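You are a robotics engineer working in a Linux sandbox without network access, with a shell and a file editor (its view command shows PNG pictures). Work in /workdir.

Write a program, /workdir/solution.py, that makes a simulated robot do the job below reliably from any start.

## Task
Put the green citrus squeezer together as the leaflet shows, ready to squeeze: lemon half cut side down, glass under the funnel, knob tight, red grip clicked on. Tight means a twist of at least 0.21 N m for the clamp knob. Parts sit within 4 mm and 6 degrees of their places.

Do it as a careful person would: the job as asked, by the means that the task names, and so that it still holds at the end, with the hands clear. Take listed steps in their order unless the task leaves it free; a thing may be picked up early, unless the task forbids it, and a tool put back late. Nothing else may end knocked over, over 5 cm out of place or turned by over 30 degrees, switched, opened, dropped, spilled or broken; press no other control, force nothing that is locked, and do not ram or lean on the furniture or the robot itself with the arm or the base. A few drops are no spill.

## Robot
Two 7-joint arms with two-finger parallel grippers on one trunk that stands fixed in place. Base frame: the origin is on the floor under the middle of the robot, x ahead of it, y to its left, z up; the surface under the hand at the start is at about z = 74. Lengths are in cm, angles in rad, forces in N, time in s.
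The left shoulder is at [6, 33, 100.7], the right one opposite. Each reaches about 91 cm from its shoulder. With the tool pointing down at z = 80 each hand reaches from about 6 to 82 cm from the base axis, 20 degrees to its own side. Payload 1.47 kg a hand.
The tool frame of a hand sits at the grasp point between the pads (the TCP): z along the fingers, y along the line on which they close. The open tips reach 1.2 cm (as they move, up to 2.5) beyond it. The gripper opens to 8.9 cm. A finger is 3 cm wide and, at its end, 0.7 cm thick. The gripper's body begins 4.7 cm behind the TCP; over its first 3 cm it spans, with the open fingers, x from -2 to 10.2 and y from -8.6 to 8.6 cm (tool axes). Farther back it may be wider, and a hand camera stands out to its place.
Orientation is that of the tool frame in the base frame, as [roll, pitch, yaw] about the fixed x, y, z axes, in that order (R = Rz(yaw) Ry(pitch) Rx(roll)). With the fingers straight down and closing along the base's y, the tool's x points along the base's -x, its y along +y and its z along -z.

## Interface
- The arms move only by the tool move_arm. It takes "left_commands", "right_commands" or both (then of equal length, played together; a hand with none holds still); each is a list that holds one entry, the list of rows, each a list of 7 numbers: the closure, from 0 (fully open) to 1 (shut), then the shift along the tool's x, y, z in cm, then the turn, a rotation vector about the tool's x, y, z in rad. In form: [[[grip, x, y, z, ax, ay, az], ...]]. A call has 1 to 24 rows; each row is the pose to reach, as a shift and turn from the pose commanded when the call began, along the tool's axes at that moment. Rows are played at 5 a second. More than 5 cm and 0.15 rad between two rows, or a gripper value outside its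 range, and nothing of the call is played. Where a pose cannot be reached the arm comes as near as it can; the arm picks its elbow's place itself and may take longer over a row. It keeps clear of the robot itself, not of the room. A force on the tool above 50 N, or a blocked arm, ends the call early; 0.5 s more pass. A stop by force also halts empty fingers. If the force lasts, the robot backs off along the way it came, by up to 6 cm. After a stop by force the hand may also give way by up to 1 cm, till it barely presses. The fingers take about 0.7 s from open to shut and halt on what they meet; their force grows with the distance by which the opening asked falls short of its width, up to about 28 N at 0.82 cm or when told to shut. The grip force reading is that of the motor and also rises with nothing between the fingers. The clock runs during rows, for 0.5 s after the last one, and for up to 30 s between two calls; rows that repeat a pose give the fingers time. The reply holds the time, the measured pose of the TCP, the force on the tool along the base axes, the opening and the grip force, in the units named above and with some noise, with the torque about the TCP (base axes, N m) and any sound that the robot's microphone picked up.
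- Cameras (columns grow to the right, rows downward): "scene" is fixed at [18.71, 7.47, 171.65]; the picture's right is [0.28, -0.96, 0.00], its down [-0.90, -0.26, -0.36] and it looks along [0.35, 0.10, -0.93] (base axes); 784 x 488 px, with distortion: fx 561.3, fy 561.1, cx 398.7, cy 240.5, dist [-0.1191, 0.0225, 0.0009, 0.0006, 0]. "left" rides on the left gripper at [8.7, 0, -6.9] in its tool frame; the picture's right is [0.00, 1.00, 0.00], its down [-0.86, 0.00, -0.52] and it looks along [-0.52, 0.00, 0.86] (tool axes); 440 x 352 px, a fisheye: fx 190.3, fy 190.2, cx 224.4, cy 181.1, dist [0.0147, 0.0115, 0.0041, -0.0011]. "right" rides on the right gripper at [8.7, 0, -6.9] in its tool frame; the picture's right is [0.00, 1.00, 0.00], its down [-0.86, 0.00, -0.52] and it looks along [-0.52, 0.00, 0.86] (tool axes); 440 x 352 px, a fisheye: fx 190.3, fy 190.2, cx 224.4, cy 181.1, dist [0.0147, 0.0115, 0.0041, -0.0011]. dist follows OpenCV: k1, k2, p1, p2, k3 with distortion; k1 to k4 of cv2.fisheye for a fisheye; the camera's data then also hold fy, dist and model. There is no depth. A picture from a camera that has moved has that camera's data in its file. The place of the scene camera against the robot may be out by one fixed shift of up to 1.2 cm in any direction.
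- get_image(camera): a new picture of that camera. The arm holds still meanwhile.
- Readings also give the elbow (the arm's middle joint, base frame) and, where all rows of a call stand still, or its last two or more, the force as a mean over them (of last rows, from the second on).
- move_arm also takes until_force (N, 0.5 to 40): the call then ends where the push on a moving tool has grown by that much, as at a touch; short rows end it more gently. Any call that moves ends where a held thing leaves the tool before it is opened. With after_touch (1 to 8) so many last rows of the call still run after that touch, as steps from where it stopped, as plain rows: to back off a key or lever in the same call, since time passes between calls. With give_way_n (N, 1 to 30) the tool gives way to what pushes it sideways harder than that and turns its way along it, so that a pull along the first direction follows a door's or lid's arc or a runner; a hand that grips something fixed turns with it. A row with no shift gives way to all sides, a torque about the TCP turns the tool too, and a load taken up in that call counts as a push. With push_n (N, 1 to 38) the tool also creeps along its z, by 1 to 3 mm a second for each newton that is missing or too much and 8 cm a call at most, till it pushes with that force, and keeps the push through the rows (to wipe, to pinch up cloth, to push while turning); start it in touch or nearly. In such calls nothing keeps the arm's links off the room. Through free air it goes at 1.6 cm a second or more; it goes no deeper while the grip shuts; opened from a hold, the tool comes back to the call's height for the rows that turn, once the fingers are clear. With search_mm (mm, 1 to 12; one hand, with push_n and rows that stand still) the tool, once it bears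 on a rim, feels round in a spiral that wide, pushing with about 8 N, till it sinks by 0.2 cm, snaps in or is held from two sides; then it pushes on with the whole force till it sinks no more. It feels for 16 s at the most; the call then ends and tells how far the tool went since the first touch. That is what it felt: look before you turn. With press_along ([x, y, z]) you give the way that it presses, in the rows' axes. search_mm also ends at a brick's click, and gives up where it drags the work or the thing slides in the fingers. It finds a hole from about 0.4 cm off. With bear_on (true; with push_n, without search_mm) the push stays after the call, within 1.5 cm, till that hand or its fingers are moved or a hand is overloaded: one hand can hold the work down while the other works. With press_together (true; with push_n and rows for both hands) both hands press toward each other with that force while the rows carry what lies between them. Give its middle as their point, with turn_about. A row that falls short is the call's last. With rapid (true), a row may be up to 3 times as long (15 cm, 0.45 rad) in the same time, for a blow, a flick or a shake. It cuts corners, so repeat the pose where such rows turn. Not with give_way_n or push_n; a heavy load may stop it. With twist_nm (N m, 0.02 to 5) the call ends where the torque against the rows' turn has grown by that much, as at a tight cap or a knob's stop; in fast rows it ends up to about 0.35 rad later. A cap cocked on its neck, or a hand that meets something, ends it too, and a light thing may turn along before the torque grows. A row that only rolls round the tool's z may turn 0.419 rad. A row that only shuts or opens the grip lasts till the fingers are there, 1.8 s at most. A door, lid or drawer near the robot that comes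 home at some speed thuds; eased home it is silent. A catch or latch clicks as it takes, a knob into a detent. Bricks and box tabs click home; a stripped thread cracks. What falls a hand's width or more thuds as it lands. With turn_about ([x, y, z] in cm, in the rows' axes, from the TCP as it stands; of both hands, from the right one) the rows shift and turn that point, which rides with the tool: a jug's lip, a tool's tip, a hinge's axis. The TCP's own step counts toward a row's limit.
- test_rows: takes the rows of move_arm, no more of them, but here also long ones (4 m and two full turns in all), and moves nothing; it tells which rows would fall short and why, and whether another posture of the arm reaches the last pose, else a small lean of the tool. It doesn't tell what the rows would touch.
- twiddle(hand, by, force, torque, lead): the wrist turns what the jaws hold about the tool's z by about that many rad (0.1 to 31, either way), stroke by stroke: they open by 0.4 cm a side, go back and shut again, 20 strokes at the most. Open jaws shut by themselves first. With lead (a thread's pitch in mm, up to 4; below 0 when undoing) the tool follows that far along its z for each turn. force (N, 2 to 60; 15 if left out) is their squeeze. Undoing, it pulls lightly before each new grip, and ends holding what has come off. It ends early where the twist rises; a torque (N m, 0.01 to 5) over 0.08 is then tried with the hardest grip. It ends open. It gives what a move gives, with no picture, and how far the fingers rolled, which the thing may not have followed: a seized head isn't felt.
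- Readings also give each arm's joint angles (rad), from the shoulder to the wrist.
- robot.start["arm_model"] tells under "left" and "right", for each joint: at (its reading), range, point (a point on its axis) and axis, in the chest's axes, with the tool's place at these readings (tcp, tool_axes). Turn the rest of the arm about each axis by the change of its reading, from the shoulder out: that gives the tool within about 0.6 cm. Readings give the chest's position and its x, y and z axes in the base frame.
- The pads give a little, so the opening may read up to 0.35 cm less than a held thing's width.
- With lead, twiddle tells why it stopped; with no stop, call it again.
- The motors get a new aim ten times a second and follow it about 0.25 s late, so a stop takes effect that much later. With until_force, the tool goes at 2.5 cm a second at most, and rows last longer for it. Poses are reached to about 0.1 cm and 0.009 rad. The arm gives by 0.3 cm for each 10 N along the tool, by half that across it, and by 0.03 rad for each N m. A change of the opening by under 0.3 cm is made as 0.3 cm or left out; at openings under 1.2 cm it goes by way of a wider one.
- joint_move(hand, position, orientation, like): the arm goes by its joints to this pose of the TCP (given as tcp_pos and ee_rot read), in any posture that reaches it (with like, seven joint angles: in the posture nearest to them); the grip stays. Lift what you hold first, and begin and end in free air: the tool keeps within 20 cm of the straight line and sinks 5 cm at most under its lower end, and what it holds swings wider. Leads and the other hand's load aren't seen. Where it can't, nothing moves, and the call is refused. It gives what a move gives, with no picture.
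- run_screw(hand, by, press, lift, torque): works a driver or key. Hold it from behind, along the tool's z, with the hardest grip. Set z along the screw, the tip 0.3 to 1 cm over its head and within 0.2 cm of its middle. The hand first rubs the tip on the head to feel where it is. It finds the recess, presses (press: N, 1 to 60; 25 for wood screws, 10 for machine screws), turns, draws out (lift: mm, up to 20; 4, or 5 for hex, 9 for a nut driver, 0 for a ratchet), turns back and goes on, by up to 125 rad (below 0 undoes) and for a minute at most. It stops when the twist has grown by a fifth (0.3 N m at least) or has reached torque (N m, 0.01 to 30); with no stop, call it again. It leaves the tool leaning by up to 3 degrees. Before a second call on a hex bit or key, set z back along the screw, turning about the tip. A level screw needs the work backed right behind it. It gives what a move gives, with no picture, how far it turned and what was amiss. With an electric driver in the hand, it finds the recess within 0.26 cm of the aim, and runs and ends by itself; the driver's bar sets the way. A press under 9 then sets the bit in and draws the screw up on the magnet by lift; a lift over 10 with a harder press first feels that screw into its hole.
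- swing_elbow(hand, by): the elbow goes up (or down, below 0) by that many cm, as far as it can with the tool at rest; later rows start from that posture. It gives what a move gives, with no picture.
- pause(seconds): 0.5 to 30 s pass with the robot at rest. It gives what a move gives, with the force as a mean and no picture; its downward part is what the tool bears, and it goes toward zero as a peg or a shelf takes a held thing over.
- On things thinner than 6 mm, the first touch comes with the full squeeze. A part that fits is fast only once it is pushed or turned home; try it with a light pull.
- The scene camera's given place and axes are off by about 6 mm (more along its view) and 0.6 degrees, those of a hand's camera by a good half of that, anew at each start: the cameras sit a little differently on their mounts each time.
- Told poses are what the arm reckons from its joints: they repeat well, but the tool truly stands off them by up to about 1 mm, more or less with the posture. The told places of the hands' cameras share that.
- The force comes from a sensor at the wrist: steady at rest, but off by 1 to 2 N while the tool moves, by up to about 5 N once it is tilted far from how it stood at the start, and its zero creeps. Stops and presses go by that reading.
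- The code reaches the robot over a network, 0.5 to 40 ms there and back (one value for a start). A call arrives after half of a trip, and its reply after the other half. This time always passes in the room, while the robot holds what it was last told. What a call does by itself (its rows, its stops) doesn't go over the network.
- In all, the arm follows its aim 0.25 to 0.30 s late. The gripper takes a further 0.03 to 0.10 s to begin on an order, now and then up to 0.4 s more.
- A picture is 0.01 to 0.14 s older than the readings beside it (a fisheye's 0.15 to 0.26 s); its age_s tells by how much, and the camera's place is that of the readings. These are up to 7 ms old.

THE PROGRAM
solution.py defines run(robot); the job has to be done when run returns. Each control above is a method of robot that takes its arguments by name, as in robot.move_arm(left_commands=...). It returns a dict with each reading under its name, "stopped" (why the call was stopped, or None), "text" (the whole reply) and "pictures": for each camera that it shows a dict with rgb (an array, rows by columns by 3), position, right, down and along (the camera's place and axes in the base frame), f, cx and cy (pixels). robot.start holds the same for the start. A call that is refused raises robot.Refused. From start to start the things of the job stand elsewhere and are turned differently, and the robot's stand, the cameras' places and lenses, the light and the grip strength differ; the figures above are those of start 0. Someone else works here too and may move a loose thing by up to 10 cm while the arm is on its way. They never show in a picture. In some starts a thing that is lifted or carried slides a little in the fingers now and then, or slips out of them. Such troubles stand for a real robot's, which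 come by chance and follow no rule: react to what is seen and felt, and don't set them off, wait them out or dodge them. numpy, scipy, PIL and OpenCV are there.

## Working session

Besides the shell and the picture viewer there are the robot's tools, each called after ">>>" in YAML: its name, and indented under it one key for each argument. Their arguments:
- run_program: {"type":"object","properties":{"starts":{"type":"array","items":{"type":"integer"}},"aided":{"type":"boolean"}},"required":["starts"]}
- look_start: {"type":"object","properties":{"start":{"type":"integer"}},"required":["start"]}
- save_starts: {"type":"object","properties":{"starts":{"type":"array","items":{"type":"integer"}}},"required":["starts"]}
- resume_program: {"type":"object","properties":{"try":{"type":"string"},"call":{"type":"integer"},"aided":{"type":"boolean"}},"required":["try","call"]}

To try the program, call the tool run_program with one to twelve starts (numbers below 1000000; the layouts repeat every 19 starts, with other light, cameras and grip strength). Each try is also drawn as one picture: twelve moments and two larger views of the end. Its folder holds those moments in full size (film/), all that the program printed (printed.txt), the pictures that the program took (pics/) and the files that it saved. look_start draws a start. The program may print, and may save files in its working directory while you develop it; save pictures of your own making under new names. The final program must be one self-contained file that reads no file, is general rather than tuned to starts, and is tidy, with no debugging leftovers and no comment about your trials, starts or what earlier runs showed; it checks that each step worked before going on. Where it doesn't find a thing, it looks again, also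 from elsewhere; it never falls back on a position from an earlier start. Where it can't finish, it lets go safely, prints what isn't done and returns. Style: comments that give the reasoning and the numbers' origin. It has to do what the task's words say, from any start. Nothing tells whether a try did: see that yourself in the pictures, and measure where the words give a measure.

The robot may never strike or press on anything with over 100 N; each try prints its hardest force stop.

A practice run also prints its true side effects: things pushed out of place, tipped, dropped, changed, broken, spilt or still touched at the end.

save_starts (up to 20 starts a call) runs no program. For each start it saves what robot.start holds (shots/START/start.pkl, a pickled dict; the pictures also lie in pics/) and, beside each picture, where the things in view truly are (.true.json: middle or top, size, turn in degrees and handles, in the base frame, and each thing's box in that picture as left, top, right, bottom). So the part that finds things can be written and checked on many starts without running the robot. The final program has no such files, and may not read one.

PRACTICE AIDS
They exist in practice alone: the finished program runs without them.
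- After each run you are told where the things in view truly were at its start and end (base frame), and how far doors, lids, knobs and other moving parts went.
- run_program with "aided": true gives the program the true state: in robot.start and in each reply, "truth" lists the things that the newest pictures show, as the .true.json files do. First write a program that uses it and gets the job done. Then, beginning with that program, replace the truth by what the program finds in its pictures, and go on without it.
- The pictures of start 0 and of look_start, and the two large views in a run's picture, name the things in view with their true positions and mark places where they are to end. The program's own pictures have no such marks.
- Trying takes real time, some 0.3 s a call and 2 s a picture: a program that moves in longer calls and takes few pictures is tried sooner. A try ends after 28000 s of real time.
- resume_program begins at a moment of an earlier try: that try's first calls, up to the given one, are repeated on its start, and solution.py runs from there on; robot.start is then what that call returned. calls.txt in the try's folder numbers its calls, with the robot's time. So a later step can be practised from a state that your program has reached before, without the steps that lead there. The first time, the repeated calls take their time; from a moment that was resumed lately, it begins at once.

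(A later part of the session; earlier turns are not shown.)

View /tmp/s170.png

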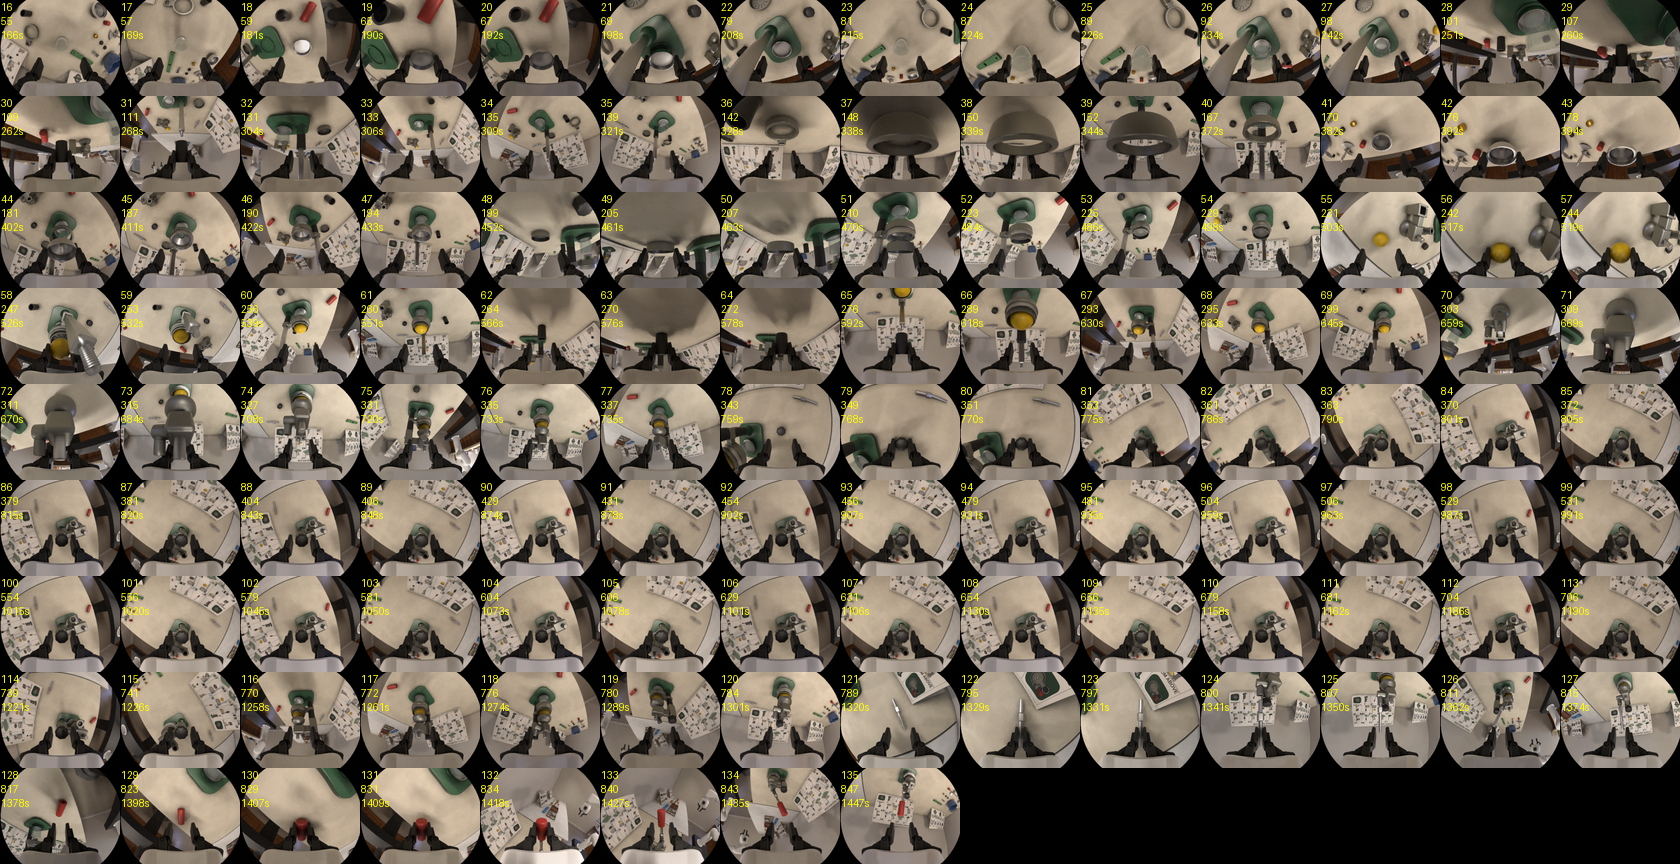

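View /tmp/s171.png

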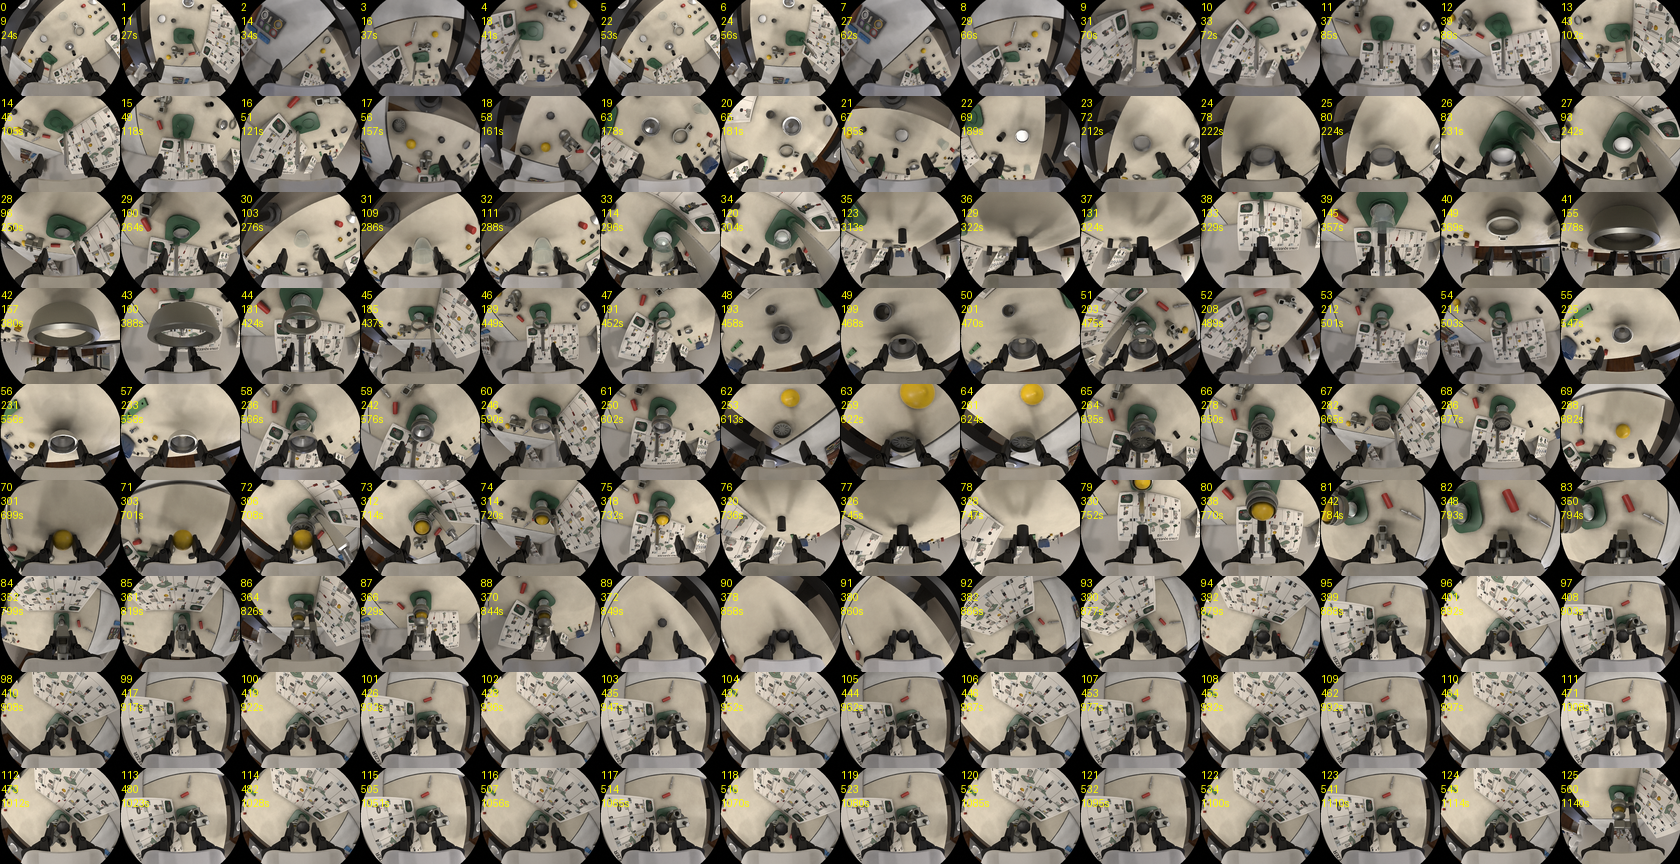

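```bash
cd /workdir && cmp solution.py dev/safe7.py && echo "identical to tested version" && python3 -c "import ast;ast.parse(open('solution.py').read());print('parses')" && wc -l solution.py && grep -nE "open\(|imread|imwrite|np\.load|pickle|truth" solution.py | head
```

```text
identical to tested version
parses
2786 solution.py
```

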